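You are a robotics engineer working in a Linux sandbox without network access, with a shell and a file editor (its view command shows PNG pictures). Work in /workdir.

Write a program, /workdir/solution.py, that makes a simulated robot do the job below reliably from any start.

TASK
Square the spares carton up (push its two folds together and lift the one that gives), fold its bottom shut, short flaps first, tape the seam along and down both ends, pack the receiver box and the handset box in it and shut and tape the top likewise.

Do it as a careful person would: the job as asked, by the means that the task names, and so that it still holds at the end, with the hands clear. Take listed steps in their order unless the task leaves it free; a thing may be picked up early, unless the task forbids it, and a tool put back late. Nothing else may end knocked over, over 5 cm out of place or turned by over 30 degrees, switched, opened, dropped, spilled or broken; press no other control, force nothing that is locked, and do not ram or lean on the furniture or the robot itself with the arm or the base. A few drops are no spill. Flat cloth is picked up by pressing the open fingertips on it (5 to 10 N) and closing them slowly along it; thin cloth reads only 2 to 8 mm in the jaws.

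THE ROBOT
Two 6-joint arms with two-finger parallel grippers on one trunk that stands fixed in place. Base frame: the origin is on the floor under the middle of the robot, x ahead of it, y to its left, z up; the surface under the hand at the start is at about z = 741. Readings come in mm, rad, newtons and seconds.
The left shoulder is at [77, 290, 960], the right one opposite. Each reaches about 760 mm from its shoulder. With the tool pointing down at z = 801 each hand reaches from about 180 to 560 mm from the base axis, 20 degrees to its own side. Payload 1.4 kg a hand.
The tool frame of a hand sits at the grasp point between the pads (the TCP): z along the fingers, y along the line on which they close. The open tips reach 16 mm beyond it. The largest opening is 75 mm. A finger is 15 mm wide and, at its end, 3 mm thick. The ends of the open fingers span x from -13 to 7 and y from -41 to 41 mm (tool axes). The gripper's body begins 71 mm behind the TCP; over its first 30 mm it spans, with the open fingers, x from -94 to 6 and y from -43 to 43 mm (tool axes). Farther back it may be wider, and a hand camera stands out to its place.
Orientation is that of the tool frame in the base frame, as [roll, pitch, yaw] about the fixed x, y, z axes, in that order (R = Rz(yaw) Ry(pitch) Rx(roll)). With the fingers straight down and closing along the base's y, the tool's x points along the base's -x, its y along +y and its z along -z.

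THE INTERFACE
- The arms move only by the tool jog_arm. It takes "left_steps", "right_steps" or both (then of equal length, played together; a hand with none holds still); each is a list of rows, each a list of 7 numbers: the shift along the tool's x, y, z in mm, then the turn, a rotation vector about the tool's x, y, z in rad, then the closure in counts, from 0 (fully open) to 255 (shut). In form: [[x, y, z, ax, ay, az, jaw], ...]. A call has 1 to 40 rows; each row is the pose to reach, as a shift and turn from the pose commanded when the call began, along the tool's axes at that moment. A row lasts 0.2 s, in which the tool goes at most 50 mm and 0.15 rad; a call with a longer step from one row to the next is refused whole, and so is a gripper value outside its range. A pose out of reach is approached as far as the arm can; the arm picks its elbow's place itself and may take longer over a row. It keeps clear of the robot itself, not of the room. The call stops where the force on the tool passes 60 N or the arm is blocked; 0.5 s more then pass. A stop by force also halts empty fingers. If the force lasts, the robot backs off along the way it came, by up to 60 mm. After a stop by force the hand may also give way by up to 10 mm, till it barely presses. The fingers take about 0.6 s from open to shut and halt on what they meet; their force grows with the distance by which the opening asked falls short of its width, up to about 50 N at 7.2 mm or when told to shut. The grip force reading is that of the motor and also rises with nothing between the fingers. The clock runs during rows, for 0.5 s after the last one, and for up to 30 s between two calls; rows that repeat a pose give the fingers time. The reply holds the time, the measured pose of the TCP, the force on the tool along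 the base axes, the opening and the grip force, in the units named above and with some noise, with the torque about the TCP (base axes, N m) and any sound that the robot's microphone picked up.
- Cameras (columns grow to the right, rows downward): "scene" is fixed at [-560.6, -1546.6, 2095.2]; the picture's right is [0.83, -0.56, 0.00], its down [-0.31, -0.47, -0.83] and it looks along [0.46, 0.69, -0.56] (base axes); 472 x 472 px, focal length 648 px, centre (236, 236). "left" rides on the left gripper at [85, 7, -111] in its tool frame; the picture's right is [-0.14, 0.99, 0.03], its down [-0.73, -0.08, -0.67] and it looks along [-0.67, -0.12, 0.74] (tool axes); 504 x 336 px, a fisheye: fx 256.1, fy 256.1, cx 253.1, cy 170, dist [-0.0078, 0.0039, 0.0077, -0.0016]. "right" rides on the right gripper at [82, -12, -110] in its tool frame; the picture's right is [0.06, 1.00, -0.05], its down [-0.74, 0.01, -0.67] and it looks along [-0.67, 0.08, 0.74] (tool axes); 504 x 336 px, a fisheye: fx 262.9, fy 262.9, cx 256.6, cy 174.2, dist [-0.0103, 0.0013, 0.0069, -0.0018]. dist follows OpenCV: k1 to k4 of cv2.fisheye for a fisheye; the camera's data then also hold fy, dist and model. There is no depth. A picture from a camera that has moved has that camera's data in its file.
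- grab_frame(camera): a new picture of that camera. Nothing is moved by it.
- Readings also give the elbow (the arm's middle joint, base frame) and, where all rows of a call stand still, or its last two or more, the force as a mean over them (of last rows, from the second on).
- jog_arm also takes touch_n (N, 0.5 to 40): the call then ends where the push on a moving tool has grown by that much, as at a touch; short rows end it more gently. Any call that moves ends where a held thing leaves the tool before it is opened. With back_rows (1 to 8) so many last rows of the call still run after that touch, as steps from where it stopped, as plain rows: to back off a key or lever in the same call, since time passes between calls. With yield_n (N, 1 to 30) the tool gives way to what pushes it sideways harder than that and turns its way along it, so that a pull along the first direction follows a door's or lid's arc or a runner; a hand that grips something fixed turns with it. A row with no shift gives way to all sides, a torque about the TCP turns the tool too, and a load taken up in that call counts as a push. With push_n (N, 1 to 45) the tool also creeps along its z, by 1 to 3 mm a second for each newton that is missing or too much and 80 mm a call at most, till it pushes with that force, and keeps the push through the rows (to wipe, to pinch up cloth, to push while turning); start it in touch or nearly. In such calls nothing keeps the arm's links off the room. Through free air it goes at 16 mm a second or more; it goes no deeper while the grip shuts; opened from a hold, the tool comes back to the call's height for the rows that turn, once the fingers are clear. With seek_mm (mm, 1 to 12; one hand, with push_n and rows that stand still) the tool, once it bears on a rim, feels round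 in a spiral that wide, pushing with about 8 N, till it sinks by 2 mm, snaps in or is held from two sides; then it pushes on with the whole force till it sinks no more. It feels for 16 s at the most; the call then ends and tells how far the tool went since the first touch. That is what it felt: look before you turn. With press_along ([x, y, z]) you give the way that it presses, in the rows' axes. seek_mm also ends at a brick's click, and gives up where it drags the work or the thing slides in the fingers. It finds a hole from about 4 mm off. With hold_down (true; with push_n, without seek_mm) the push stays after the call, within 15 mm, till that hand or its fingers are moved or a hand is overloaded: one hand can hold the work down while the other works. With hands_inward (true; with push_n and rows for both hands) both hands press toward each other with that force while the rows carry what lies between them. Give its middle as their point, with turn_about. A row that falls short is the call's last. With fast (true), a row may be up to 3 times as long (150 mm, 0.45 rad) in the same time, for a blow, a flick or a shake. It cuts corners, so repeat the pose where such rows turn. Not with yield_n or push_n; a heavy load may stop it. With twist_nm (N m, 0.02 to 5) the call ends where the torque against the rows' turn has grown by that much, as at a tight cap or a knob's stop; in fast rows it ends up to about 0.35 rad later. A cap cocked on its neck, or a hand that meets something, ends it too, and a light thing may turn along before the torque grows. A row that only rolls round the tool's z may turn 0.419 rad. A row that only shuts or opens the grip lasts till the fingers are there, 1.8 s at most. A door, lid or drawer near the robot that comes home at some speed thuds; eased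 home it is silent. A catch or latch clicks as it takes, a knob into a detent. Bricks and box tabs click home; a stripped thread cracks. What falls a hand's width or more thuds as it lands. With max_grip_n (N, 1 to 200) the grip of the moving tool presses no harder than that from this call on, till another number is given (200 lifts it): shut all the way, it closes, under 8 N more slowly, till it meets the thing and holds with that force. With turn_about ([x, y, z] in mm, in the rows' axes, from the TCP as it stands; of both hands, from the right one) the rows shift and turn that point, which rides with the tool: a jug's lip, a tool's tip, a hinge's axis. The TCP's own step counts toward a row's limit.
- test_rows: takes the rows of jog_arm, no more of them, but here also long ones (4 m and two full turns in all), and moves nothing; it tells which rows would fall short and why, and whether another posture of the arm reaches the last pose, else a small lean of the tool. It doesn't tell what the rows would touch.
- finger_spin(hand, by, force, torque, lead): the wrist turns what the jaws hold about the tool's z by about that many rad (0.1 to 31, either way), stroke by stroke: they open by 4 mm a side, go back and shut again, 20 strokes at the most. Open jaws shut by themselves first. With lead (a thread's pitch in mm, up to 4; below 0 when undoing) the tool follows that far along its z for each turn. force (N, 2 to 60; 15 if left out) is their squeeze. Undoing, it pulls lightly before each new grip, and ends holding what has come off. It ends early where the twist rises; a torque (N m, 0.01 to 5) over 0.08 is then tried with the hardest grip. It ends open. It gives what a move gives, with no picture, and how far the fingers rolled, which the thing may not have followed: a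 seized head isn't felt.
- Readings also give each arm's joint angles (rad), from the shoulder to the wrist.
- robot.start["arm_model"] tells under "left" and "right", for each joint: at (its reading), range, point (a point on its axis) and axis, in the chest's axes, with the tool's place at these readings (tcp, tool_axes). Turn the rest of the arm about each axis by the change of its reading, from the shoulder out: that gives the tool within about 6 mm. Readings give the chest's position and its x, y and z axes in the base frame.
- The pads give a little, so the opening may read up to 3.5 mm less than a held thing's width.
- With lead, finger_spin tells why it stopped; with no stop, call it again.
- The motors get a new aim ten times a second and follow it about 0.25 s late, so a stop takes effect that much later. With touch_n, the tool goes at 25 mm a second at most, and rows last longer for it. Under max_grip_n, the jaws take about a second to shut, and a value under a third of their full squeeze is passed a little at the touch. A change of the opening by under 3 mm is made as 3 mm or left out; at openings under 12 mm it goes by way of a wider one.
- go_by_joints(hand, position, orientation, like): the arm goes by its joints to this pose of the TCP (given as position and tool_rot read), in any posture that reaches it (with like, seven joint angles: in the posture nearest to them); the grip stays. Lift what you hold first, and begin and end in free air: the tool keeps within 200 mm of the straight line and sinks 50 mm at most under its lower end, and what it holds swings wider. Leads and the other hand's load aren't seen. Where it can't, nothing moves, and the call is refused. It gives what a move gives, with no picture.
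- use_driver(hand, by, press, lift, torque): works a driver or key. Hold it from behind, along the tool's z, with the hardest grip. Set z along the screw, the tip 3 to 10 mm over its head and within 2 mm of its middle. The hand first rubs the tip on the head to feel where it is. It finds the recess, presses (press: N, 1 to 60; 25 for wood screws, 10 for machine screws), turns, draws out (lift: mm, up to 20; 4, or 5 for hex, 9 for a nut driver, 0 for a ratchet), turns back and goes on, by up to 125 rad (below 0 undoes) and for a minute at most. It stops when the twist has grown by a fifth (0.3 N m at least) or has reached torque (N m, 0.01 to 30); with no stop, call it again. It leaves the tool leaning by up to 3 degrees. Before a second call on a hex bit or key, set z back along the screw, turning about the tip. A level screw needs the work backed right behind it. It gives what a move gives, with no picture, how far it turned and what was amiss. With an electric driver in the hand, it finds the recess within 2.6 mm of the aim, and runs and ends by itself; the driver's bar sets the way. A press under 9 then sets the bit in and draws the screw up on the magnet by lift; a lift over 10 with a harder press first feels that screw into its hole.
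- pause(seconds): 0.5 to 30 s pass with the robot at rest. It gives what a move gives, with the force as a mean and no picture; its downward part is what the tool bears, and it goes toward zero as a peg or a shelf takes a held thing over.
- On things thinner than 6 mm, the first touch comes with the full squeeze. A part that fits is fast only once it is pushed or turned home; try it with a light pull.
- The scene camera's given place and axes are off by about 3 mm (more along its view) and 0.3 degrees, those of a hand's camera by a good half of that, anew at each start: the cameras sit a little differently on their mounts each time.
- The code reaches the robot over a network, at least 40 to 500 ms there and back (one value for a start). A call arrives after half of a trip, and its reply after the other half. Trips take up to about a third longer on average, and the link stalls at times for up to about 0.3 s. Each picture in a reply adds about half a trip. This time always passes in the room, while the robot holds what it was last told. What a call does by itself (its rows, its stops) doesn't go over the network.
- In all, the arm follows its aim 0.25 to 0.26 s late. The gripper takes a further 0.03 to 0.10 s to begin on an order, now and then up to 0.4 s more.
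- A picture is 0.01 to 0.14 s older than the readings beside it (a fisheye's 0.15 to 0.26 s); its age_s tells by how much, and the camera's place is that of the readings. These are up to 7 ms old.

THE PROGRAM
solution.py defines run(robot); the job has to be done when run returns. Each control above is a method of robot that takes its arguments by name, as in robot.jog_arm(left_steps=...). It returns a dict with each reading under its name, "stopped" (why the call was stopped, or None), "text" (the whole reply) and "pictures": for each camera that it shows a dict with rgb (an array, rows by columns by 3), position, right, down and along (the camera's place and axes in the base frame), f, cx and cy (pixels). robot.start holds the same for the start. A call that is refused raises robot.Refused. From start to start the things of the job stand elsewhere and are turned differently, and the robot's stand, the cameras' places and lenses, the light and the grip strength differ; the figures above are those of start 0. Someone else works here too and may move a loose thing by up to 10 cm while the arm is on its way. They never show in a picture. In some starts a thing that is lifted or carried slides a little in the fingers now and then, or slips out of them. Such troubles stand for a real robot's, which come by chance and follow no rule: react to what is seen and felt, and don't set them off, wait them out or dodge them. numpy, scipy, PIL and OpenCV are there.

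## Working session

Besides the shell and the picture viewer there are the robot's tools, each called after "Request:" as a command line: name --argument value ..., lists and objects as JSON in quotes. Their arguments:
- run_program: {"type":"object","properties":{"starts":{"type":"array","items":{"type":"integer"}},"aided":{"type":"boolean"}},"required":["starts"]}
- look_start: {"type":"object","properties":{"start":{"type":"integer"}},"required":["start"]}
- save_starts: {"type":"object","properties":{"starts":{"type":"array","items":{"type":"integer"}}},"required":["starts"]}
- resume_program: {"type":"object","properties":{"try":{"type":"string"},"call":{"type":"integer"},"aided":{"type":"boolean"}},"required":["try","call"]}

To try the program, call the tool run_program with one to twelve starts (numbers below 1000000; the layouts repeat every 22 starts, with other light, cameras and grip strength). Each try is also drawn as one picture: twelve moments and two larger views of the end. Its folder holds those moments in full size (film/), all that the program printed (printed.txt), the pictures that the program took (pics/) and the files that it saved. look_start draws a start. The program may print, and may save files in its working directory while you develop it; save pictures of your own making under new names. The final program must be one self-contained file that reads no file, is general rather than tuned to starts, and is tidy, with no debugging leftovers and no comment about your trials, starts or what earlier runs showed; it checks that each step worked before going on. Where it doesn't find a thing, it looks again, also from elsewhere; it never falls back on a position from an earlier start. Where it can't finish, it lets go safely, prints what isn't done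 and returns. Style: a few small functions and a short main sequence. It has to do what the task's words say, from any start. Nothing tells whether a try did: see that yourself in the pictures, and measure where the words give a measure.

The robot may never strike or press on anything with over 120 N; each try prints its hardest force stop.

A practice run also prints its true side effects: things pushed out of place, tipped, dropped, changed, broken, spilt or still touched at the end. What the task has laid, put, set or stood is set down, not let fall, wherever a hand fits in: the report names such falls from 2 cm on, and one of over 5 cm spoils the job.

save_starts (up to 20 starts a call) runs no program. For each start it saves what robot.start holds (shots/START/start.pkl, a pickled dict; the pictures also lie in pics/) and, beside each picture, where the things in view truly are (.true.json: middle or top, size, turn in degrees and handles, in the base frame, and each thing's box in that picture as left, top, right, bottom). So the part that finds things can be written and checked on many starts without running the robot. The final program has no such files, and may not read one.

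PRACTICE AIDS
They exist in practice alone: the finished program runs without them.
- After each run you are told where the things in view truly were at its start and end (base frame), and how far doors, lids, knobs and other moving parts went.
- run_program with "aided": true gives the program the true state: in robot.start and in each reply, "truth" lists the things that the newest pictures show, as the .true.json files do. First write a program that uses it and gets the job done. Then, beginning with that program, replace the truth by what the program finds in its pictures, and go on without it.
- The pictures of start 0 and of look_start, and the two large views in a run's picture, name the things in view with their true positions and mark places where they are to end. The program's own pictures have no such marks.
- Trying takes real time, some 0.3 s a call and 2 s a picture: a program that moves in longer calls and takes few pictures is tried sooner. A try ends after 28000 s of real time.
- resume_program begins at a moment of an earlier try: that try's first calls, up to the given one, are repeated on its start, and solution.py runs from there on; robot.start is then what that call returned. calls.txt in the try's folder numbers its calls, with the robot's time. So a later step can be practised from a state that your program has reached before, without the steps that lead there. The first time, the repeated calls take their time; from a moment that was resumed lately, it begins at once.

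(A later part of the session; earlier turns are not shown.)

View /workdir/v/scenes1.png

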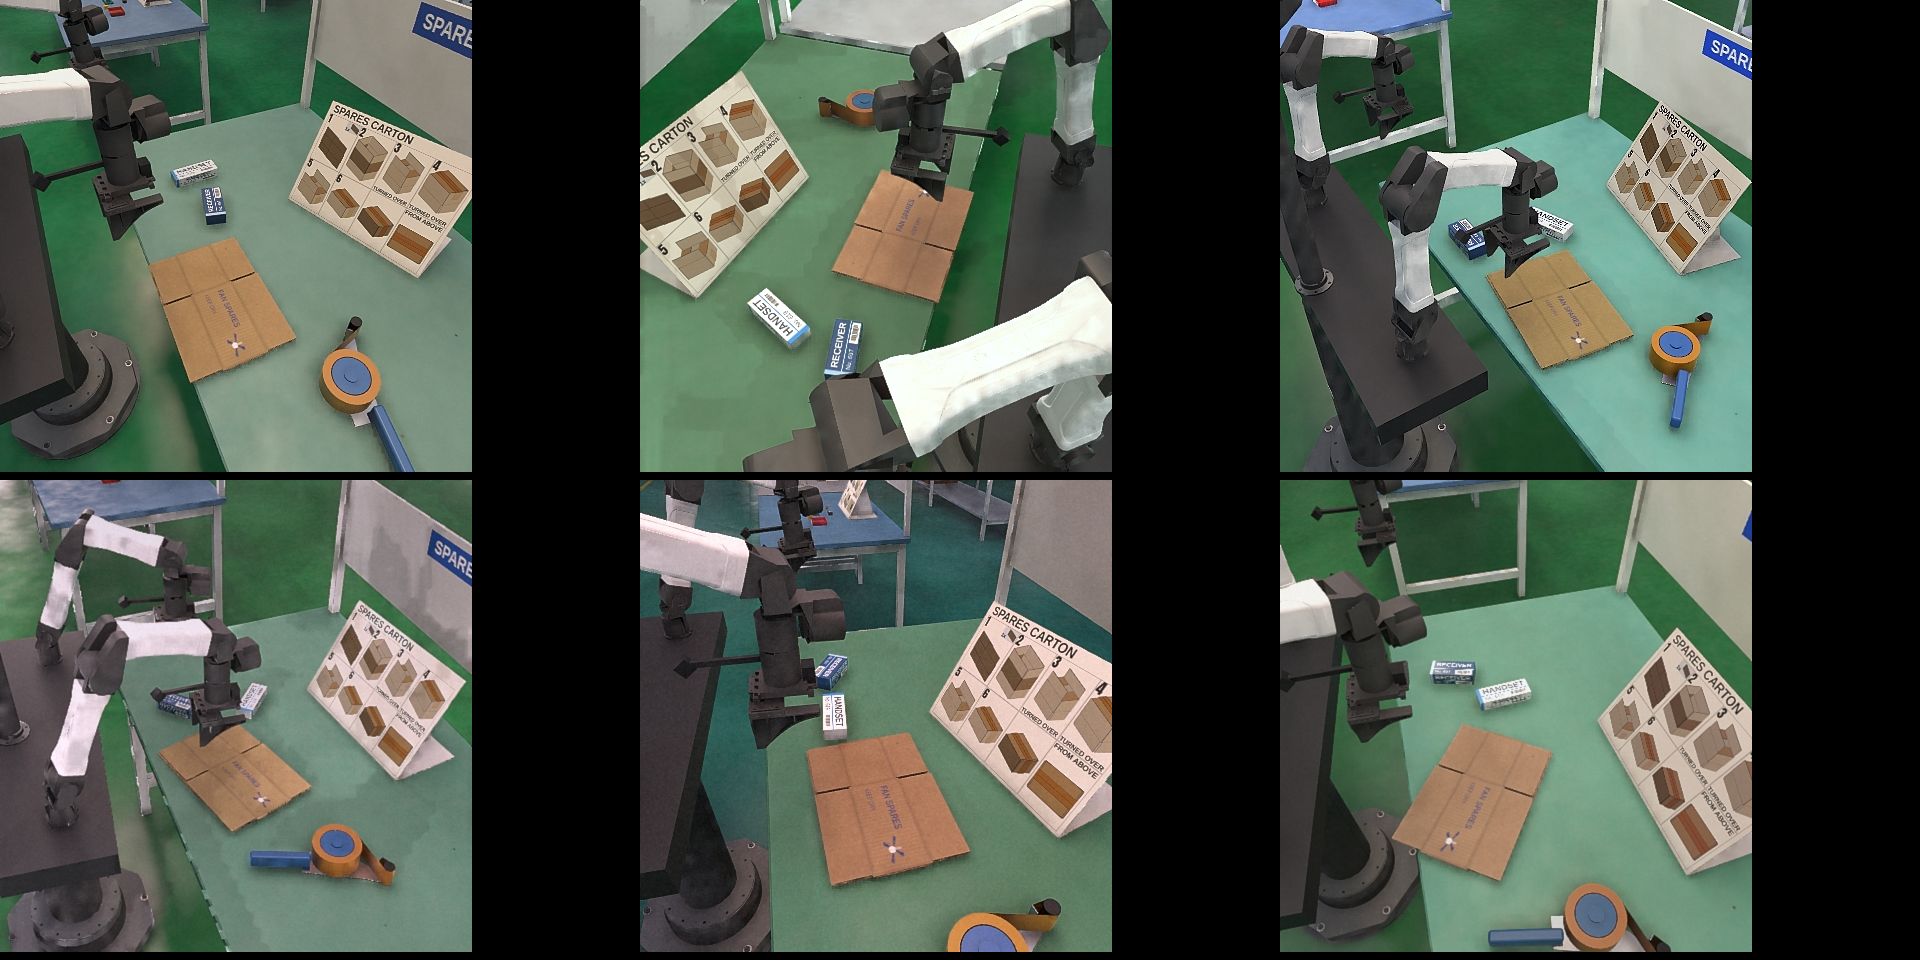

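View /workdir/v/scenes2.png

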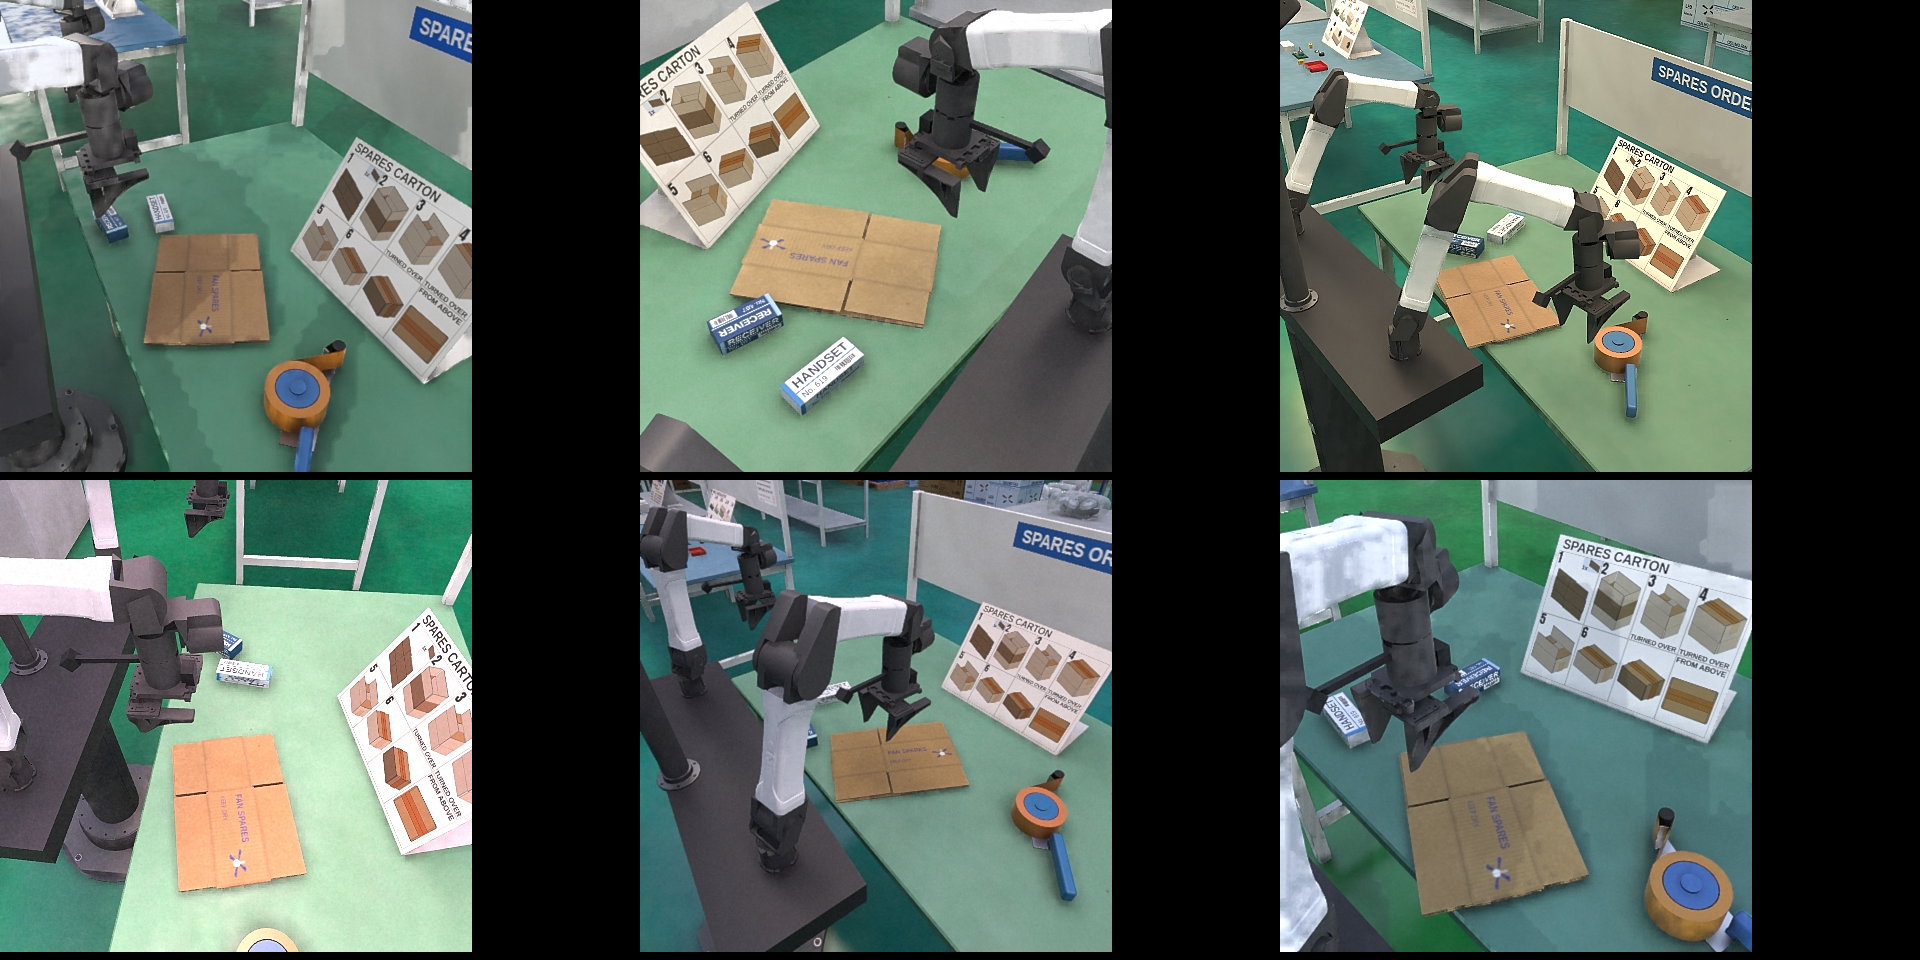

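```bash
mkdir -p /workdir/dev && cd /workdir/dev && cat > kin.py <<'EOF'
import numpy as np, pickle
from scipy.spatial.transform import Rotation as Rot
def unit(v):
    v=np.asarray(v,float); return v/np.linalg.norm(v)
def rot(axis,a):
    x,y,z=axis; K=np.array([[0,-z,y],[z,0,-x],[-y,x,0]])
    return np.eye(3)+np.sin(a)*K+(1-np.cos(a))*K@K
def rv(R): return Rot.from_matrix(R).as_rotvec()
def frame(z,y=None,x=None):
    z=unit(z)
    if y is not None:
        x=unit(np.cross(y,z))
    else:
        x=unit(np.asarray(x,float)-z*np.dot(x,z))
    return np.c_[x,np.cross(z,x),z]
class Kin:
    def __init__(s,start,side):
        m=start['arm_model'][side]; k=[0,1,3,4,5,6]
        C=np.array(start['chest axes']).T; c=np.array(start['chest position'])
        s.at=np.array(m['at'])[k]; s.lim=np.array(m['range'])[k]
        s.pt=np.array(m['point'])[k]@C.T+c; s.ax=np.array([unit(a) for a in np.array(m['axis'])[k]])@C.T
        s.tcp=C@m['tcp']+c; s.R0=C@np.array(m['tool_axes']).T
    def chain(s,q):
        R=np.eye(3); t=np.zeros(3); P=[];A=[]
        for i in range(6):
            P.append(R@s.pt[i]+t); A.append(R@s.ax[i])
            Ri=rot(s.ax[i],q[i]-s.at[i]); t=R@(s.pt[i]-Ri@s.pt[i])+t; R=R@Ri
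        return R@s.tcp+t,R@s.R0,np.array(P),np.array(A)
    def ik(s,p,R,q=None,margin=0.03,n=60):
        q=(s.at if q is None else np.array(q,float)).copy()
        for _ in range(n):
            pp,RR,P,A=s.chain(q)
            e=np.r_[(p-pp)/200,rv(R@RR.T)]
            if np.linalg.norm(e)<1e-3: break
            J=np.r_[np.cross(A,pp-P).T/200,A.T]
            d=np.linalg.solve(J.T@J+1e-3*np.eye(6),J.T@e)
            d*=min(1,0.4/np.abs(d).max())
            q=np.clip(q+d,s.lim[:,0]+margin,s.lim[:,1]-margin)
        return q,np.linalg.norm(e)*200
EOF
python3 -c "
from kin import *
np.set_printoptions(precision=3,suppress=True)
s=pickle.load(open('../shots/0/start.pkl','rb'))
for side in ['left','right']:
    k=Kin(s,side)
    q=np.array([0,0,np.pi/2,0,np.pi/2,0])
    for x in k.chain(q): print(x)
for i in range(22):
    t=pickle.load(open(f'../shots/{i}/start.pkl','rb'))
    out=[]
    for side in ['left','right']:
        k=Kin(s,side); q=np.array(t[side+'_joint angles'])[[0,1,3,4,5,6]]
        p,R,_,_=k.chain(q)
        out+= [t[side+'_position'],t[side+'_tool_rot'],p-t[side+'_position']]
    print(i,*out,t['chest position'])
"

```

```text
[ 565.39   299.844 1239.993]
[[ 0.  0.  1.]
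 [ 0.  1. -0.]
 [-1.  0.  0.]]
[[  60.12   300.076  919.   ]
 [  80.082  300.015  959.9  ]
 [  80.06   300.056 1223.928]
 [ 325.067  299.962 1283.949]
 [ 399.078  299.944 1323.509]
 [ 434.374  299.854 1283.973]]
[[ 0.  0. -1.]
 [ 0.  1.  0.]
 [ 0.  1.  0.]
 [ 0.  1.  0.]
 [-0.  0.  1.]
 [-1.  0. -0.]]
[ 565.119 -300.153 1239.883]
[[-0.     0.001  1.   ]
 [-0.     1.    -0.001]
 [-1.    -0.    -0.   ]]
[[  59.88  -299.924  919.   ]
 [  79.877 -299.936  959.9  ]
 [  79.892 -299.855 1223.854]
 [ 324.831 -300.017 1283.868]
 [ 398.844 -300.088 1323.42 ]
 [ 434.136 -300.084 1283.866]]
[[ 0.     0.     1.   ]
 [ 0.001  1.     0.   ]
 [ 0.001  1.     0.   ]
 [ 0.001  1.     0.   ]
 [-0.    -0.    -1.   ]
 [ 1.    -0.001 -0.   ]]
0 [310.1, 122.1, 954.8] [-3.129, 0.005, 3.138] [0.147 0.232 0.132] [260.2, -463.1, 993.7] [-3.127, 0.0, 3.14] [-0.431  0.296 -0.001] [0.0, 0.1, 959.9]
1 [260.2, 468.2, 961.3] [3.128, 0.0, -3.14] [0.795 0.135 0.032] [347.2, -182.5, 961.4] [3.138, -0.01, -3.14] [ 0.113 -0.343 -0.098] [0.0, -0.1, 959.8]
2 [269.8, 457.1, 996.8] [3.129, -0.002, -3.14] [ 0.051  0.291 -0.472] [317.6, -532.8, 949.6] [-3.128, 0.002, 3.138] [-0.28   0.171  0.402] [-0.0, 0.1, 960.1]
3 [305.0, 394.3, 990.9] [3.129, 0.004, -3.133] [ 0.53   0.056 -0.137] [270.9, -286.1, 1021.4] [3.135, -0.002, 3.138] [-0.287  0.359 -0.608] [0.3, -0.0, 960.0]
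4 [300.7, 145.4, 1008.8] [3.138, 0.003, 3.136] [-0.085 -0.067 -0.086] [339.8, -200.8, 948.1] [3.134, 0.0, 3.14] [-0.327  0.334 -0.163] [-0.0, -0.1, 960.1]
5 [377.9, 442.2, 950.4] [3.129, 0.009, -3.14] [-0.26   0.308 -0.107] [310.2, -245.5, 1002.7] [3.133, 0.01, 3.14] [-0.107 -0.099 -0.111] [0.1, 0.0, 959.9]
6 [379.6, 439.1, 946.3] [3.131, 0.007, -3.138] [ 0.198 -0.002 -0.033] [319.3, -232.1, 992.2] [3.131, 0.007, 3.14] [-0.298  0.066 -0.337] [0.0, 0.2, 960.1]
7 [260.8, 469.5, 995.3] [3.128, 0.002, -3.14] [ 0.398  0.097 -0.207] [314.6, -112.4, 952.6] [-3.138, 0.005, -3.138] [-0.103 -0.018  0.085] [-0.0, 0.0, 960.1]
8 [299.1, 401.7, 948.9] [3.136, -0.002, -3.138] [ 0.139 -0.181 -0.192] [301.4, -253.3, 948.8] [3.133, 0.0, 3.142] [-0.064 -0.06  -0.343] [0.1, 0.0, 959.9]
9 [359.7, 166.9, 956.2] [3.14, 0.009, -3.14] [-0.397 -0.049  0.062] [380.7, -208.9, 955.2] [3.133, 0.003, -3.141] [ 0.067 -0.247 -0.391] [0.0, -0.1, 960.1]
10 [365.7, 464.2, 948.6] [3.128, 0.003, -3.136] [-0.204  0.018  0.168] [302.3, -253.3, 947.4] [3.133, 0.005, 3.14] [ 0.085  0.194 -0.154] [-0.0, 0.2, 960.1]
11 [276.6, 447.5, 987.4] [3.129, -0.002, -3.136] [ 0.121  0.215 -0.222] [288.5, -167.4, 1008.2] [3.135, 0.002, -3.142] [ 0.39   0.136 -0.388] [-0.0, 0.2, 960.1]
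12 [334.6, 513.5, 943.7] [3.126, 0.0, -3.14] [ 0.131  0.252 -0.054] [301.3, -141.3, 1003.5] [3.134, -0.004, -3.141] [0.25  0.06  0.205] [-0.0, -0.2, 960.1]
13 [313.9, 358.4, 977.3] [3.131, -0.009, -3.138] [ 0.114  0.07  -0.383] [286.0, -323.9, 956.6] [-3.136, 0.002, -3.129] [-0.049 -0.158 -0.08 ] [-0.1, -0.1, 960.0]
14 [386.5, 180.3, 945.8] [-3.129, 0.007, 3.14] [-0.433  0.06  -0.287] [318.1, -531.1, 946.1] [-3.128, 0.0, 3.134] [-0.167  0.484 -0.212] [0.2, -0.1, 960.1]
15 [285.8, 429.2, 990.8] [3.127, 0.0, -3.138] [ 0.107 -0.186 -0.054] [321.1, -229.1, 1013.1] [3.138, 0.0, -3.142] [-0.286  0.048 -0.312] [-0.0, 0.1, 959.9]
16 [280.2, 437.4, 958.5] [3.14, -0.005, -3.14] [-0.11  -0.241  0.017] [343.1, -194.8, 959.0] [3.135, 0.002, 3.14] [-0.043 -0.272 -0.299] [-0.1, -0.0, 960.0]
17 [268.6, 452.0, 993.6] [3.13, -0.002, -3.136] [ 0.5    0.596 -0.041] [291.4, -163.5, 985.8] [3.131, 0.002, 3.138] [ 0.053 -0.011  0.292] [-0.0, 0.2, 960.0]
18 [333.0, 515.0, 948.5] [3.126, 0.002, -3.14] [0.052 0.353 0.085] [362.9, -154.0, 948.3] [3.134, 0.0, -3.141] [-0.316 -0.005 -0.387] [0.1, -0.1, 959.9]
19 [309.3, 243.9, 991.5] [-3.133, 0.0, 3.142] [ 0.186 -0.336 -0.146] [289.3, -421.7, 977.9] [-3.128, -0.002, 3.14] [-0.32  -0.159 -0.026] [-0.0, 0.1, 960.0]
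20 [274.8, 446.5, 1020.7] [3.129, 0.003, -3.141] [-0.16  -0.21   0.027] [305.0, -135.6, 958.9] [3.136, -0.002, 3.14] [ 0.288  0.307 -0.022] [0.1, 0.1, 960.0]
21 [321.3, 96.2, 955.9] [3.136, 0.005, -3.138] [-0.156 -0.124 -0.141] [294.9, -157.2, 1017.8] [3.129, 0.004, 3.14] [-0.031 -0.17  -0.258] [-0.1, -0.1, 960.0]
```

```bash
cd /workdir/dev && cat > base0.py <<'EOF'
import numpy as np, pickle
from scipy.spatial.transform import Rotation as Rot
np.set_printoptions(precision=2,suppress=True,linewidth=200)
def unit(v):
    v=np.asarray(v,float); return v/np.linalg.norm(v)
def rv(R): return Rot.from_matrix(R).as_rotvec()
def rm(v): return Rot.from_rotvec(v).as_matrix()
def frame(z,y=None,x=None):
    z=unit(z)
    if y is not None: x=unit(np.cross(y,z))
    else: x=unit(np.asarray(x,float)-z*np.dot(x,z))
    return np.c_[x,np.cross(z,x),z]
DOWN=frame([0,0,-1],y=[0,1,0])
def ori(yaw=0,pitch=0,roll=0):
    "yaw about vertical, pitch: fingers raised forward from straight down, roll about the fingers (deg)"
    r=np.radians
    return rm([0,0,r(yaw)])@rm([0,-r(pitch),0])@DOWN@rm([0,0,r(roll)])
class Bot:
    def __init__(s,robot):
        s.r=robot; s.last=robot.start; s.log=[]
        s.cmd={h:s.pose(h) for h in ('left','right')}
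        s.jaw={h:0 for h in s.cmd}
    def pose(s,h):
        return np.array(s.last[h+'_position']),Rot.from_euler('xyz',s.last[h+'_tool_rot']).as_matrix()
    def move(s,step=25,astep=0.12,hold=0,**kw):
        T={h:kw.pop(h) for h in ('left','right') if h in kw}
        n=1
        for h,t in T.items():
            p,R=s.cmd[h]
            n=max(n,int(np.ceil(np.linalg.norm(t[0]-p)/step)),int(np.ceil(np.linalg.norm(rv(R.T@t[1]))/astep)))
            if len(t)>2: s.jaw[h]=t[2]
        P={h:[(s.cmd[h][0]+(np.array(t[0])-s.cmd[h][0])*min(1,i/n),s.cmd[h][1]@rm(rv(s.cmd[h][1].T@t[1])*min(1,i/n))) for i in range(1,n+1+hold)] for h,t in T.items()}
        for a in range(0,n+hold,40):
            args={}
            for h in T:
                p,R=s.cmd[h]
                args[h+'_steps']=[[*map(float,R.T@(pp-p)),*map(float,rv(R.T@RR)),s.jaw[h]] for pp,RR in P[h][a:a+40]]
                s.cmd[h]=P[h][a:a+40][-1]
            s.last=s.r.jog_arm(**args,**kw)
            if s.last['stopped']:
                print('STOP',s.last['text'])
                for h in T: s.cmd[h]=s.pose(h)
                break
        for h in T:
            p,R=s.pose(h)
            print(h,'t',s.last['time'],'cmd',s.cmd[h][0],'err',p-s.cmd[h][0],np.degrees(rv(R@s.cmd[h][1].T)),'F',s.last[h+'_contact_force'],'q',s.last[h+'_joint angles'],list(s.last.get('pictures',{})))
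        return s.last
    def look(s,c):
        r=s.r.grab_frame(camera=c)
        s.log.append(r); return r
EOF
cat base0.py > ../solution.py; cat >> ../solution.py <<'EOF'
def run(robot):
    b=Bot(robot)
    print([a for a in dir(robot) if not a.startswith('_')])
    r=b.move(right=([420,-560,900],ori(0,0)))
    print(r['text']); print(r.keys())
    r=b.look('right'); print(r['text']); print(r.keys())
    b.move(right=([430,-600,860],ori(0,-20))); b.look('right')
    b.move(right=([520,-560,840],ori(0,-20))); b.look('right')
    b.move(right=([540,-560,800],ori(70,0))); b.look('right')
    b.move(right=([500,-500,900],ori(0,0)))
    b.move(right=([430,-380,800],ori(-50,20))); b.look('right')
    b.move(right=([520,-340,790],ori(-90,10))); b.look('right')
    b.move(right=([350,-450,790],ori(-40,20))); b.look('right')
    b.move(right=([520,-200,950],ori(40,60))); b.look('right')
    b.move(right=([650,-350,1080],ori(20,50))); b.look('right')
    b.move(right=([350,-130,950],ori(80,45)),left=([400,60,930],ori(0,0))); b.look('right'); b.look('scene')
    b.move(left=([400,60,930],ori(-90,0),255)); b.look('right'); b.look('left')
    b.move(left=([400,60,930],ori(60,0),0)); b.look('right')
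    pickle.dump(b.log,open('log.pkl','wb'))
EOF
```

```text
(no output)
```

Request:
run_program --starts '[0]' --aided true

```text
start 0: the program ran to its end; ended at 32 s after 27 calls; force stops 0; side effects: none; picture: runs/003_start0/film.png
truly, at the start (base frame, mm): spares carton middle [463.0, -87.0, 743.0], turned -50.0 degrees; receiver box middle [378.0, 126.0, 759.0], turned 130.0 degrees; spares carton inside top [429.0, -115.0, 814.0], turned -50.0 degrees; handset box middle [335.0, 259.0, 756.0], turned -109.0 degrees; spares carton left wall middle [444.0, -64.0, 749.0], turned to 2.0 degrees (shut 90.0, open 0.0); blue tape gun middle [470.0, -513.0, 770.0], turned 56.0 degrees; spares carton left top flap middle [507.0, -11.0, 749.0], turned to 0.0 degrees (shut 90.0, open 0.0); spares carton left bottom flap middle [381.0, -117.0, 749.0], turned to 0.0 degrees (shut 90.0, open 0.0); spares carton front top flap middle [530.0, -32.0, 743.0], turned to 0.0 degrees (shut 90.0, open 0.0); spares carton front bottom flap middle [397.0, -142.0, 743.0], turned to 0.0 degrees (shut 90.0, open 0.0); spares carton back bottom flap middle [487.0, -250.0, 751.0], turned to 0.0 degrees (shut 90.0, open 0.0)
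truly, at the end (base frame, mm): spares carton middle [463.0, -87.0, 743.0], turned -50.0 degrees; receiver box middle [378.0, 126.0, 759.0], turned 130.0 degrees; spares carton inside top [429.0, -115.0, 814.0], turned -50.0 degrees; handset box middle [335.0, 259.0, 756.0], turned -109.0 degrees; blue tape gun middle [470.0, -513.0, 770.0], turned 56.0 degrees; spares carton back bottom flap middle [487.0, -250.0, 751.0], turned to 0.0 degrees (shut 90.0, open 0.0); spares carton right bottom flap middle [509.0, -270.0, 745.0], turned to -0.0 degrees (shut 90.0, open 0.0); spares carton left wall middle [444.0, -64.0, 749.0], turned to 2.0 degrees (shut 90.0, open 0.0); spares carton left top flap middle [507.0, -11.0, 749.0], turned to 0.0 degrees (shut 90.0, open 0.0); spares carton front bottom flap middle [397.0, -142.0, 743.0], turned to 0.0 degrees (shut 90.0, open 0.0); spares carton left bottom flap middle [381.0, -117.0, 749.0], turned to 0.0 degrees (shut 90.0, open 0.0); spares carton front top flap middle [530.0, -32.0, 743.0], turned to 0.0 degrees (shut 90.0, open 0.0); spares carton back wall middle [553.0, -194.0, 751.0], turned to 178.0 degrees (shut 90.0, open 0.0); spares carton back top flap middle [619.0, -139.0, 751.0], turned to 0.0 degrees (shut 90.0, open 0.0)
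truly, parts that move: spares carton left wall turns from 90 (shut) to 0 (open) degrees: 2 at the start, 2 to 2 on the way, 2 at the end; spares carton left top flap turns from 90 (shut) to 0 (open) degrees: 0 at the start, 0 to 0 on the way, 0 at the end; spares carton left bottom flap turns from 90 (shut) to 0 (open) degrees: 0 at the start, 0 to 0 on the way, 0 at the end; spares carton front top flap turns from 90 (shut) to 0 (open) degrees: 0 at the start, 0 to 0 on the way, 0 at the end; spares carton front bottom flap turns from 90 (shut) to 0 (open) degrees: 0 at the start, 0 to 0 on the way, 0 at the end; spares carton back bottom flap turns from 90 (shut) to 0 (open) degrees: 0 at the start, 0 to 0 on the way, 0 at the end; spares carton back wall turns from 90 (shut) to 0 (open) degrees: 178 at the start, 178 to 178 on the way, 178 at the end; spares carton right bottom flap turns from 90 (shut) to 0 (open) degrees: -0 at the start, -0 to -0 on the way, -0 at the end
ion', 'left_tool_rot', 'left_contact_force', 'left_moment', 'left_grip_width', 'left_finger_force', 'left_joint angles', 'left_elbow', 'right_position', 'right_tool_rot', 'right_contact_force', 'right_moment', 'right_grip_width', 'right_finger_force', 'right_joint angles', 'right_elbow', "right joints allow a turn about the tool's z of", 'chest position', 'chest axes', 'truth', 'pictures'])
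taken
dict_keys(['stopped', 'text', 'taken', 'truth', 'pictures'])
right t 3.8 cmd [ 430. -600.  860.] err [-0.4 27.4 32.8] [ -1.1  -18.68   0.24] F [3.2, -2.2, 0.2] q [-0.574, 1.044, 0.0, 0.613, 1.496, 1.599, -0.572] []
right t 4.9 cmd [ 520. -560.  840.] err [-89.5  -8.4  48.4] [ -0.75 -18.11   0.24] F [4.3, -3.0, 1.3] q [-0.564, 1.051, 0.0, 0.616, 1.494, 1.6, -0.565] []
right t 8.1 cmd [ 540. -560.  800.] err [-85.1  -3.4  54.3] [  0.03 -15.8   -0.14] F [3.9, -2.7, 0.5] q [-0.548, 0.613, 0.0, 1.545, 0.747, 1.428, -1.751] []
right t 11.3 cmd [ 500. -500.  900.] err [-109.4   -4.5   37.6] [ -0.14 -15.93   0.46] F [1.8, -1.1, -1.1] q [-0.557, 0.377, 0.0, 1.531, 0.997, 1.426, -0.548] []
right t 13.8 cmd [ 430. -380.  800.] err [-80.4  -5.2  27.3] [  0.21 -16.36   0.15] F [1.0, -1.2, 0.5] q [-0.309, -0.002, 0.0, 2.566, 0.012, 1.672, 0.571] []
right t 16.0 cmd [ 520. -340.  790.] err [-82.5  -7.1  53.6] [ -0.73 -17.05   0.28] F [-3.9, 0.1, 0.5] q [-0.18, 0.291, 0.0, 2.084, 0.44, 1.702, 1.391] []
right t 18.8 cmd [ 350. -450.  790.] err [-56.4   8.2   7.7] [  1.69 -15.76  -4.95] F [-0.3, 0.1, 0.8] q [-0.649, 0.04, 0.0, 2.695, -0.152, 1.454, 0.206] []
right t 20.0 cmd [ 520. -200.  950.] err [-222.6 -236.5 -145.2] [ 13.16  29.53 -76.65] F [0.6, -1.9, -1.1] q [-0.628, -0.005, 0.0, 2.712, -0.154, 1.447, 0.197] []
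right t 21.1 cmd [ 650. -350. 1080.] err [-352.6  -86.5 -275.2] [ 15.7   15.66 -58.95] F [1.5, -1.3, -0.7] q [-0.628, -0.005, 0.0, 2.712, -0.154, 1.447, 0.197] []
left t 22.4 cmd [400.  60. 930.] err [-84.9  59.8  24.4] [-0.89 -0.51 -0.15] F [-5.1, 1.9, -0.7] q [0.538, 0.284, 0.0, 1.599, 1.243, 1.562, 0.536] []
right t 22.4 cmd [ 350. -130.  950.] err [ -52.6 -306.5 -145.2] [   8.7    19.07 -119.12] F [0.9, -1.8, -0.7] q [-0.628, -0.005, 0.0, 2.712, -0.154, 1.447, 0.197] []
left t 26.4 cmd [400.  60. 930.] err [-83.4  58.9  21.4] [-0.4   0.09  0.58] F [3.3, -2.5, 0.5] q [0.716, 0.267, 0.0, 1.634, 1.237, 1.564, -0.843] []
left t 32.1 cmd [400.  60. 930.] err [-84.4  57.6  21.1] [-0.36  0.18 -0.49] F [2.8, -2.3, 0.7] q [0.476, 0.162, 0.0, 1.765, 1.213, 1.564, 1.515] []
```

```bash
cd /workdir; ls -R runs/003_start0 | head -80; cat runs/003_start0/printed.txt | head -40; cat runs/003_start0/calls.txt
```

```text
runs/003_start0:
calls.txt
film
film.png
log.pkl
pics
printed.txt
solution.py

runs/003_start0/film:
00_0s.png
01_5s.png
02_5s.png
03_11s.png
04_11s.png
05_19s.png
06_19s.png
07_23s.png
08_23s.png
09_32s.png
10_32s.png
11_32s.png

runs/003_start0/pics:
000_left.json
000_left.png
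000_right.json
000_right.png
000_scene.json
000_scene.png
002_right.json
002_right.png
004_right.json
004_right.png
006_right.json
006_right.png
009_right.json
009_right.png
013_right.json
013_right.png
015_right.json
015_right.png
018_right.json
018_right.png
020_right.json
020_right.png
022_right.json
022_right.png
024_right.json
024_right.png
025_scene.json
025_scene.png
027_right.json
027_right.png
028_left.json
028_left.png
031_right.json
031_right.png
['Refused', 'start']
right t 2.5 cmd [ 420. -560.  900.] err [ 0.6 -1.8  4. ] [-0.49 -0.52  0.02] F [-7.1, 5.1, -1.5] q [-0.574, 0.906, 0.0, 0.819, 1.407, 1.573, -0.574] []
time: 2.5
left_position: [310.1, 122.2, 954.8]
left_tool_rot: [-3.129, 0.005, 3.138]
left_contact_force: [-0.2, 0.1, 0.4]
left_moment: [0.02, -0.02, 0.01]
left_grip_width: 75.0
left_finger_force: 0.0
left_joint angles: [0.539, 0.267, 0.0, 1.62, 1.244, 1.562, 0.538]
left_elbow: [137.0, 254.0, 1215.0]
right_position: [420.6, -561.8, 904.0]
right_tool_rot: [-3.133, 0.009, 3.142]
right_contact_force: [-7.1, 5.1, -1.5]
right_moment: [-0.04, -0.05, -0.02]
right_grip_width: 75.0
right_finger_force: 0.1
right_joint angles: [-0.574, 0.906, 0.0, 0.819, 1.407, 1.573, -0.574]
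right_elbow: [250.9, -424.0, 1122.8]
right joints allow a turn about the tool's z of: [2.618, -1.396]
chest position: [0.0, 0.1, 959.9]
chest axes: [[1.0, 0.0, 0.0], [0.0, 1.0, 0.0], [0.0, 0.0, 1.0]]
dict_keys(['stopped', 'text', 'time', 'left_position', 'left_tool_rot', 'left_contact_force', 'left_moment', 'left_grip_width', 'left_finger_force', 'left_joint angles', 'left_elbow', 'right_position', 'right_tool_rot', 'right_contact_force', 'right_moment', 'right_grip_width', 'right_finger_force', 'right_joint angles', 'right_elbow', "right joints allow a turn about the tool's z of", 'chest position', 'chest axes', 'truth', 'pictures'])
taken
dict_keys(['stopped', 'text', 'taken', 'truth', 'pictures'])
right t 3.8 cmd [ 430. -600.  860.] err [-0.4 27.4 32.8] [ -1.1  -18.68   0.24] F [3.2, -2.2, 0.2] q [-0.574, 1.044, 0.0, 0.613, 1.496, 1.599, -0.572] []
right t 4.9 cmd [ 520. -560.  840.] err [-89.5  -8.4  48.4] [ -0.75 -18.11   0.24] F [4.3, -3.0, 1.3] q [-0.564, 1.051, 0.0, 0.616, 1.494, 1.6, -0.565] []
right t 8.1 cmd [ 540. -560.  800.] err [-85.1  -3.4  54.3] [  0.03 -15.8   -0.14] F [3.9, -2.7, 0.5] q [-0.548, 0.613, 0.0, 1.545, 0.747, 1.428, -1.751] []
right t 11.3 cmd [ 500. -500.  900.] err [-109.4   -4.5   37.6] [ -0.14 -15.93   0.46] F [1.8, -1.1, -1.1] q [-0.557, 0.377, 0.0, 1.531, 0.997, 1.426, -0.548] []
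right t 13.8 cmd [ 430. -380.  800.] err [-80.4  -5.2  27.3] [  0.21 -16.36   0.15] F [1.0, -1.2, 0.5] q [-0.309, -0.002, 0.0, 2.566, 0.012, 1.672, 0.571] []
right t 16.0 cmd [ 520. -340.  790.] err [-82.5  -7.1  53.6] [ -0.73 -17.05   0.28] F [-3.9, 0.1, 0.5] q [-0.18, 0.291, 0.0, 2.084, 0.44, 1.702, 1.391] []
right t 18.8 cmd [ 350. -450.  790.] err [-56.4   8.2   7.7] [  1.69 -15.76  -4.95] F [-0.3, 0.1, 0.8] q [-0.649, 0.04, 0.0, 2.695, -0.152, 1.454, 0.206] []
right t 20.0 cmd [ 520. -200.  950.] err [-222.6 -236.5 -145.2] [ 13.16  29.53 -76.65] F [0.6, -1.9, -1.1] q [-0.628, -0.005, 0.0, 2.712, -0.154, 1.447, 0.197] []
right t 21.1 cmd [ 650. -350. 1080.] err [-352.6  -86.5 -275.2] [ 15.7   15.66 -58.95] F [1.5, -1.3, -0.7] q [-0.628, -0.005, 0.0, 2.712, -0.154, 1.447, 0.197] []
left t 22.4 cmd [400.  60. 930.] err [-84.9  59.8  24.4] [-0.89 -0.51 -0.15] F [-5.1, 1.9, -0.7] q [0.538, 0.284, 0.0, 1.599, 1.243, 1.562, 0.536] []
right t 22.4 cmd [ 350. -130.  950.] err [ -52.6 -306.5 -145.2] [   8.7    19.07 -119.12] F [0.9, -1.8, -0.7] q [-0.628, -0.005, 0.0, 2.712, -0.154, 1.447, 0.197] []
left t 26.4 cmd [400.  60. 930.] err [-83.4  58.9  21.4] [-0.4   0.09  0.58] F [3.3, -2.5, 0.5] q [0.716, 0.267, 0.0, 1.634, 1.237, 1.564, -0.843] []
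left t 32.1 cmd [400.  60. 930.] err [-84.4  57.6  21.1] [-0.36  0.18 -0.49] F [2.8, -2.3, 0.7] q [0.476, 0.162, 0.0, 1.765, 1.213, 1.564, 1.515] []
1 2.5 s jog_arm
2 2.7 s grab_frame
3 3.8 s jog_arm
4 4.0 s grab_frame
5 4.9 s jog_arm
6 5.1 s grab_frame
7 8.1 s jog_arm
8 8.3 s grab_frame
9 11.3 s jog_arm
10 13.8 s jog_arm
11 14.0 s grab_frame
12 16.0 s jog_arm
13 16.2 s grab_frame
14 18.8 s jog_arm
15 19.0 s grab_frame
16 20.0 s jog_arm
17 20.2 s grab_frame
18 21.1 s jog_arm
19 21.4 s grab_frame
20 22.4 s jog_arm
21 22.6 s grab_frame
22 22.9 s grab_frame
23 26.4 s jog_arm
24 26.6 s grab_frame
25 26.9 s grab_frame
26 32.1 s jog_arm
27 32.3 s grab_frame
```

View /workdir/runs/003_start0/film.png

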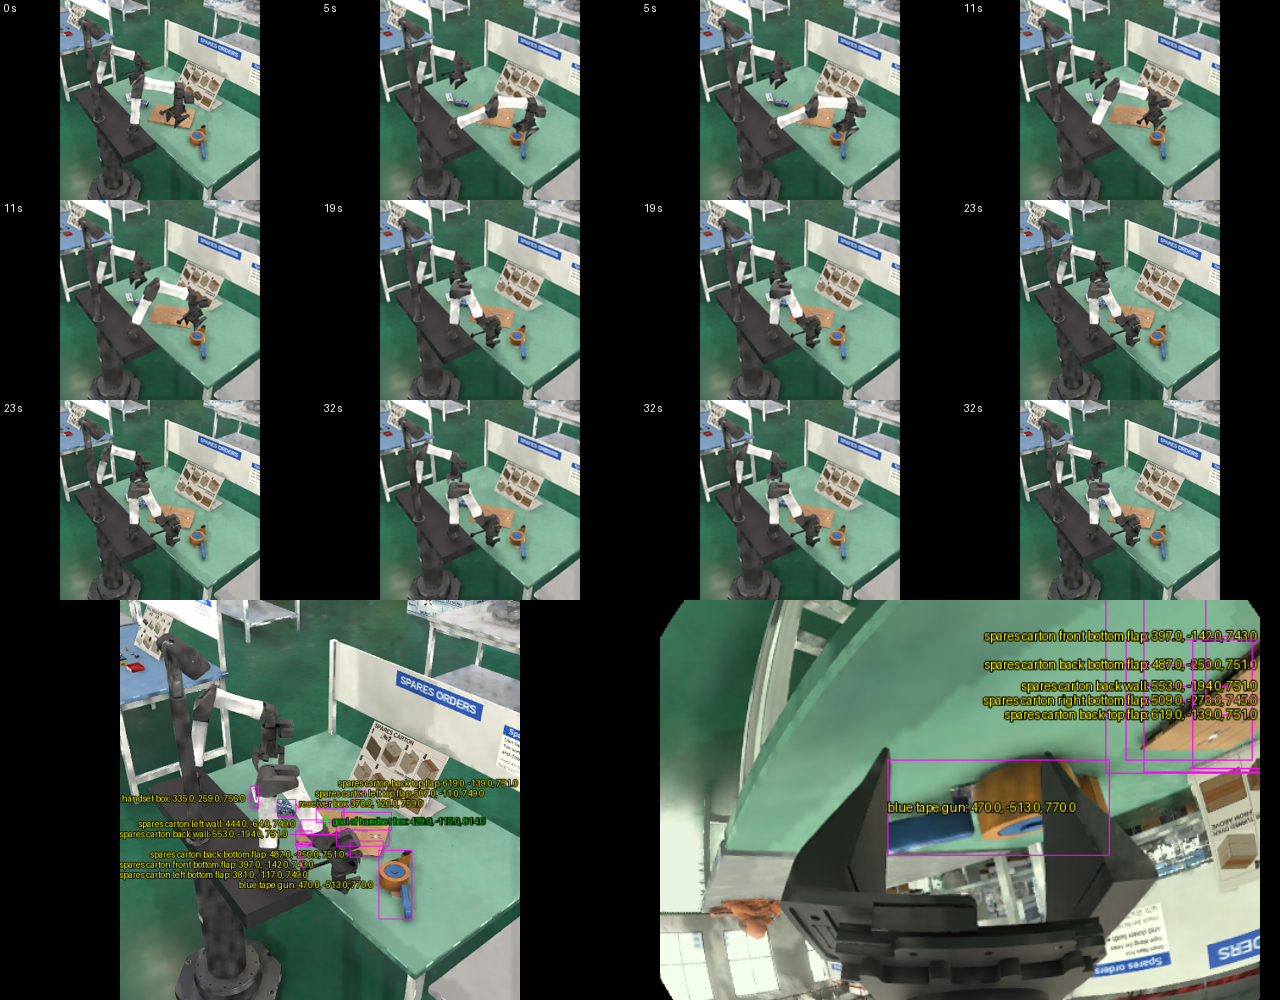

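```bash
cd /workdir; cat > dev/sheet.py <<'EOF'
#!/usr/bin/env python3
"""sheet.py out cols scale files...  (hand cams turned upright)"""
import sys
from PIL import Image, ImageDraw
out,cols,sc=sys.argv[1],int(sys.argv[2]),float(sys.argv[3]); fs=sys.argv[4:]
ims=[]
for f in fs:
    crop=None
    if '@' in f: f,c=f.split('@'); crop=tuple(map(int,c.split(',')))
    im=Image.open(f).convert('RGB')
    if f.endswith('_left.png') or f.endswith('_right.png'): im=im.rotate(180)
    if crop: im=im.crop(crop)
    im=im.resize((int(im.width*sc),int(im.height*sc)),Image.LANCZOS)
    ImageDraw.Draw(im).text((3,3),'/'.join(f.split('/')[-3::2]),fill=(255,255,0),stroke_width=1,stroke_fill=(0,0,0))
    ims.append(im)
rows=[ims[i:i+cols] for i in range(0,len(ims),cols)]
W=Image.new('RGB',(max(sum(i.width for i in r) for r in rows),sum(max(i.height for i in r) for r in rows)))
y=0
for r in rows:
    x=0
    for i in r: W.paste(i,(x,y)); x+=i.width
    y+=max(i.height for i in r)
W.save(out)
EOF
chmod +x dev/sheet.py; P=runs/003_start0/pics; dev/sheet.py v/a.png 3 1.2 $P/002_right.png $P/006_right.png $P/009_right.png $P/013_right.png $P/015_right.png $P/018_right.png
```

```text
(no output)
```

View /workdir/v/a.png

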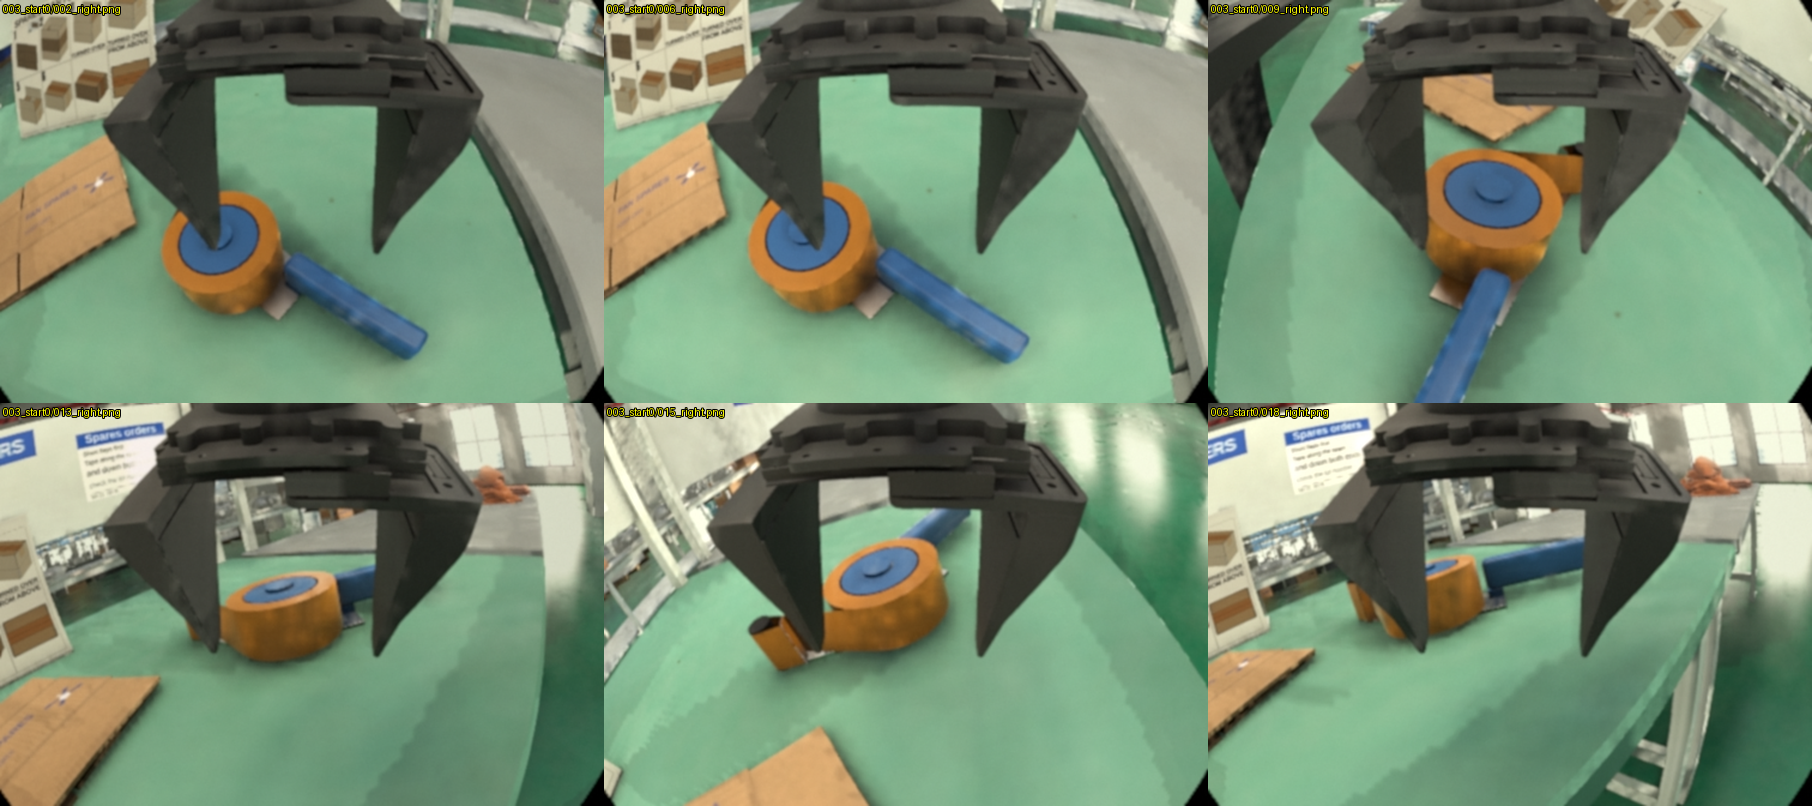

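```bash
cd /workdir/dev && python3 - <<'EOF'
s=open('base0.py').read()
k=open('kin.py').read()
kin=k[k.index('def rot('):k.index('def rv(')]+k[k.index('class Kin'):]
s=s.replace('class Bot:',kin+'''def extra(r):
    return ' | '.join(l for l in r['text'].split('\\n') if not l.startswith(('time:','left_','right_','chest ','right joints allow','left joints allow')))
class Bot:''')
s=s.replace("""            if s.last['stopped']:
                print('STOP',s.last['text'])""","""            if extra(s.last): print('  TEXT',extra(s.last),[k for k in s.last if not k.startswith(('left','right','chest'))])
            if s.last['stopped'] or 'short' in extra(s.last):
                print('  STOP',s.last['stopped'])""")
s=s.replace("        s.jaw={h:0","        s.kin={h:Kin(robot.start,h) for h in s.cmd}\n        s.jaw={h:0")
s=s.replace("            p,R=s.cmd[h]\n            n=max","            q,e=s.kin[h].ik(np.array(t[0],float),t[1])\n            if e>1: print('UNREACHABLE',t[0],q,e); return\n            p,R=s.cmd[h]\n            n=max")
s=s.replace("s.log.append(r)","s.log.append((r,s.last))")
open('base0.py','w').write(s)
EOF
cat base0.py > ../solution.py; cat >> ../solution.py <<'EOF'
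def run(robot):
    b=Bot(robot)
    for p,o in [([480,-380,900],(0,10)),([540,-330,800],(-70,10)),([590,-340,790],(-100,10)),([470,-385,770],(-10,20)),([480,-385,770],(0,45)),([520,-420,850],(0,10)),([580,-440,830],(-10,25)),([590,-500,830],(40,25)),([590,-490,780],(60,25)),([500,-400,900],(0,25))]:
        R=ori(-10,o[1],-(o[0]+10))
        if b.move(right=(p,R)): b.look('right')
    b.move(right=([560,-150,950],ori(30,60))); b.look('right')
    b.move(right=([650,-60,1000],ori(40,60))); b.look('right')
    b.move(right=([700,-400,1100],ori(0,70))); b.look('right')
    b.move(right=([350,-200,950],ori(70,30)))
    b.move(right=([350,-100,950],ori(80,45)))
    b.move(left=([400,80,930],ori(0,0))); b.look('right'); b.look('scene')
    b.move(left=([400,80,930],ori(-90,0),255)); b.look('right'); b.look('left')
    b.move(left=([400,100,930],ori(45,0),0)); b.look('right')
    print(robot.test_rows(left_steps=[[0,-50*i,0,0,0,0,0] for i in range(1,8)])['text'])
    pickle.dump(b.log,open('log.pkl','wb'))
EOF
```

```text
(no output)
```

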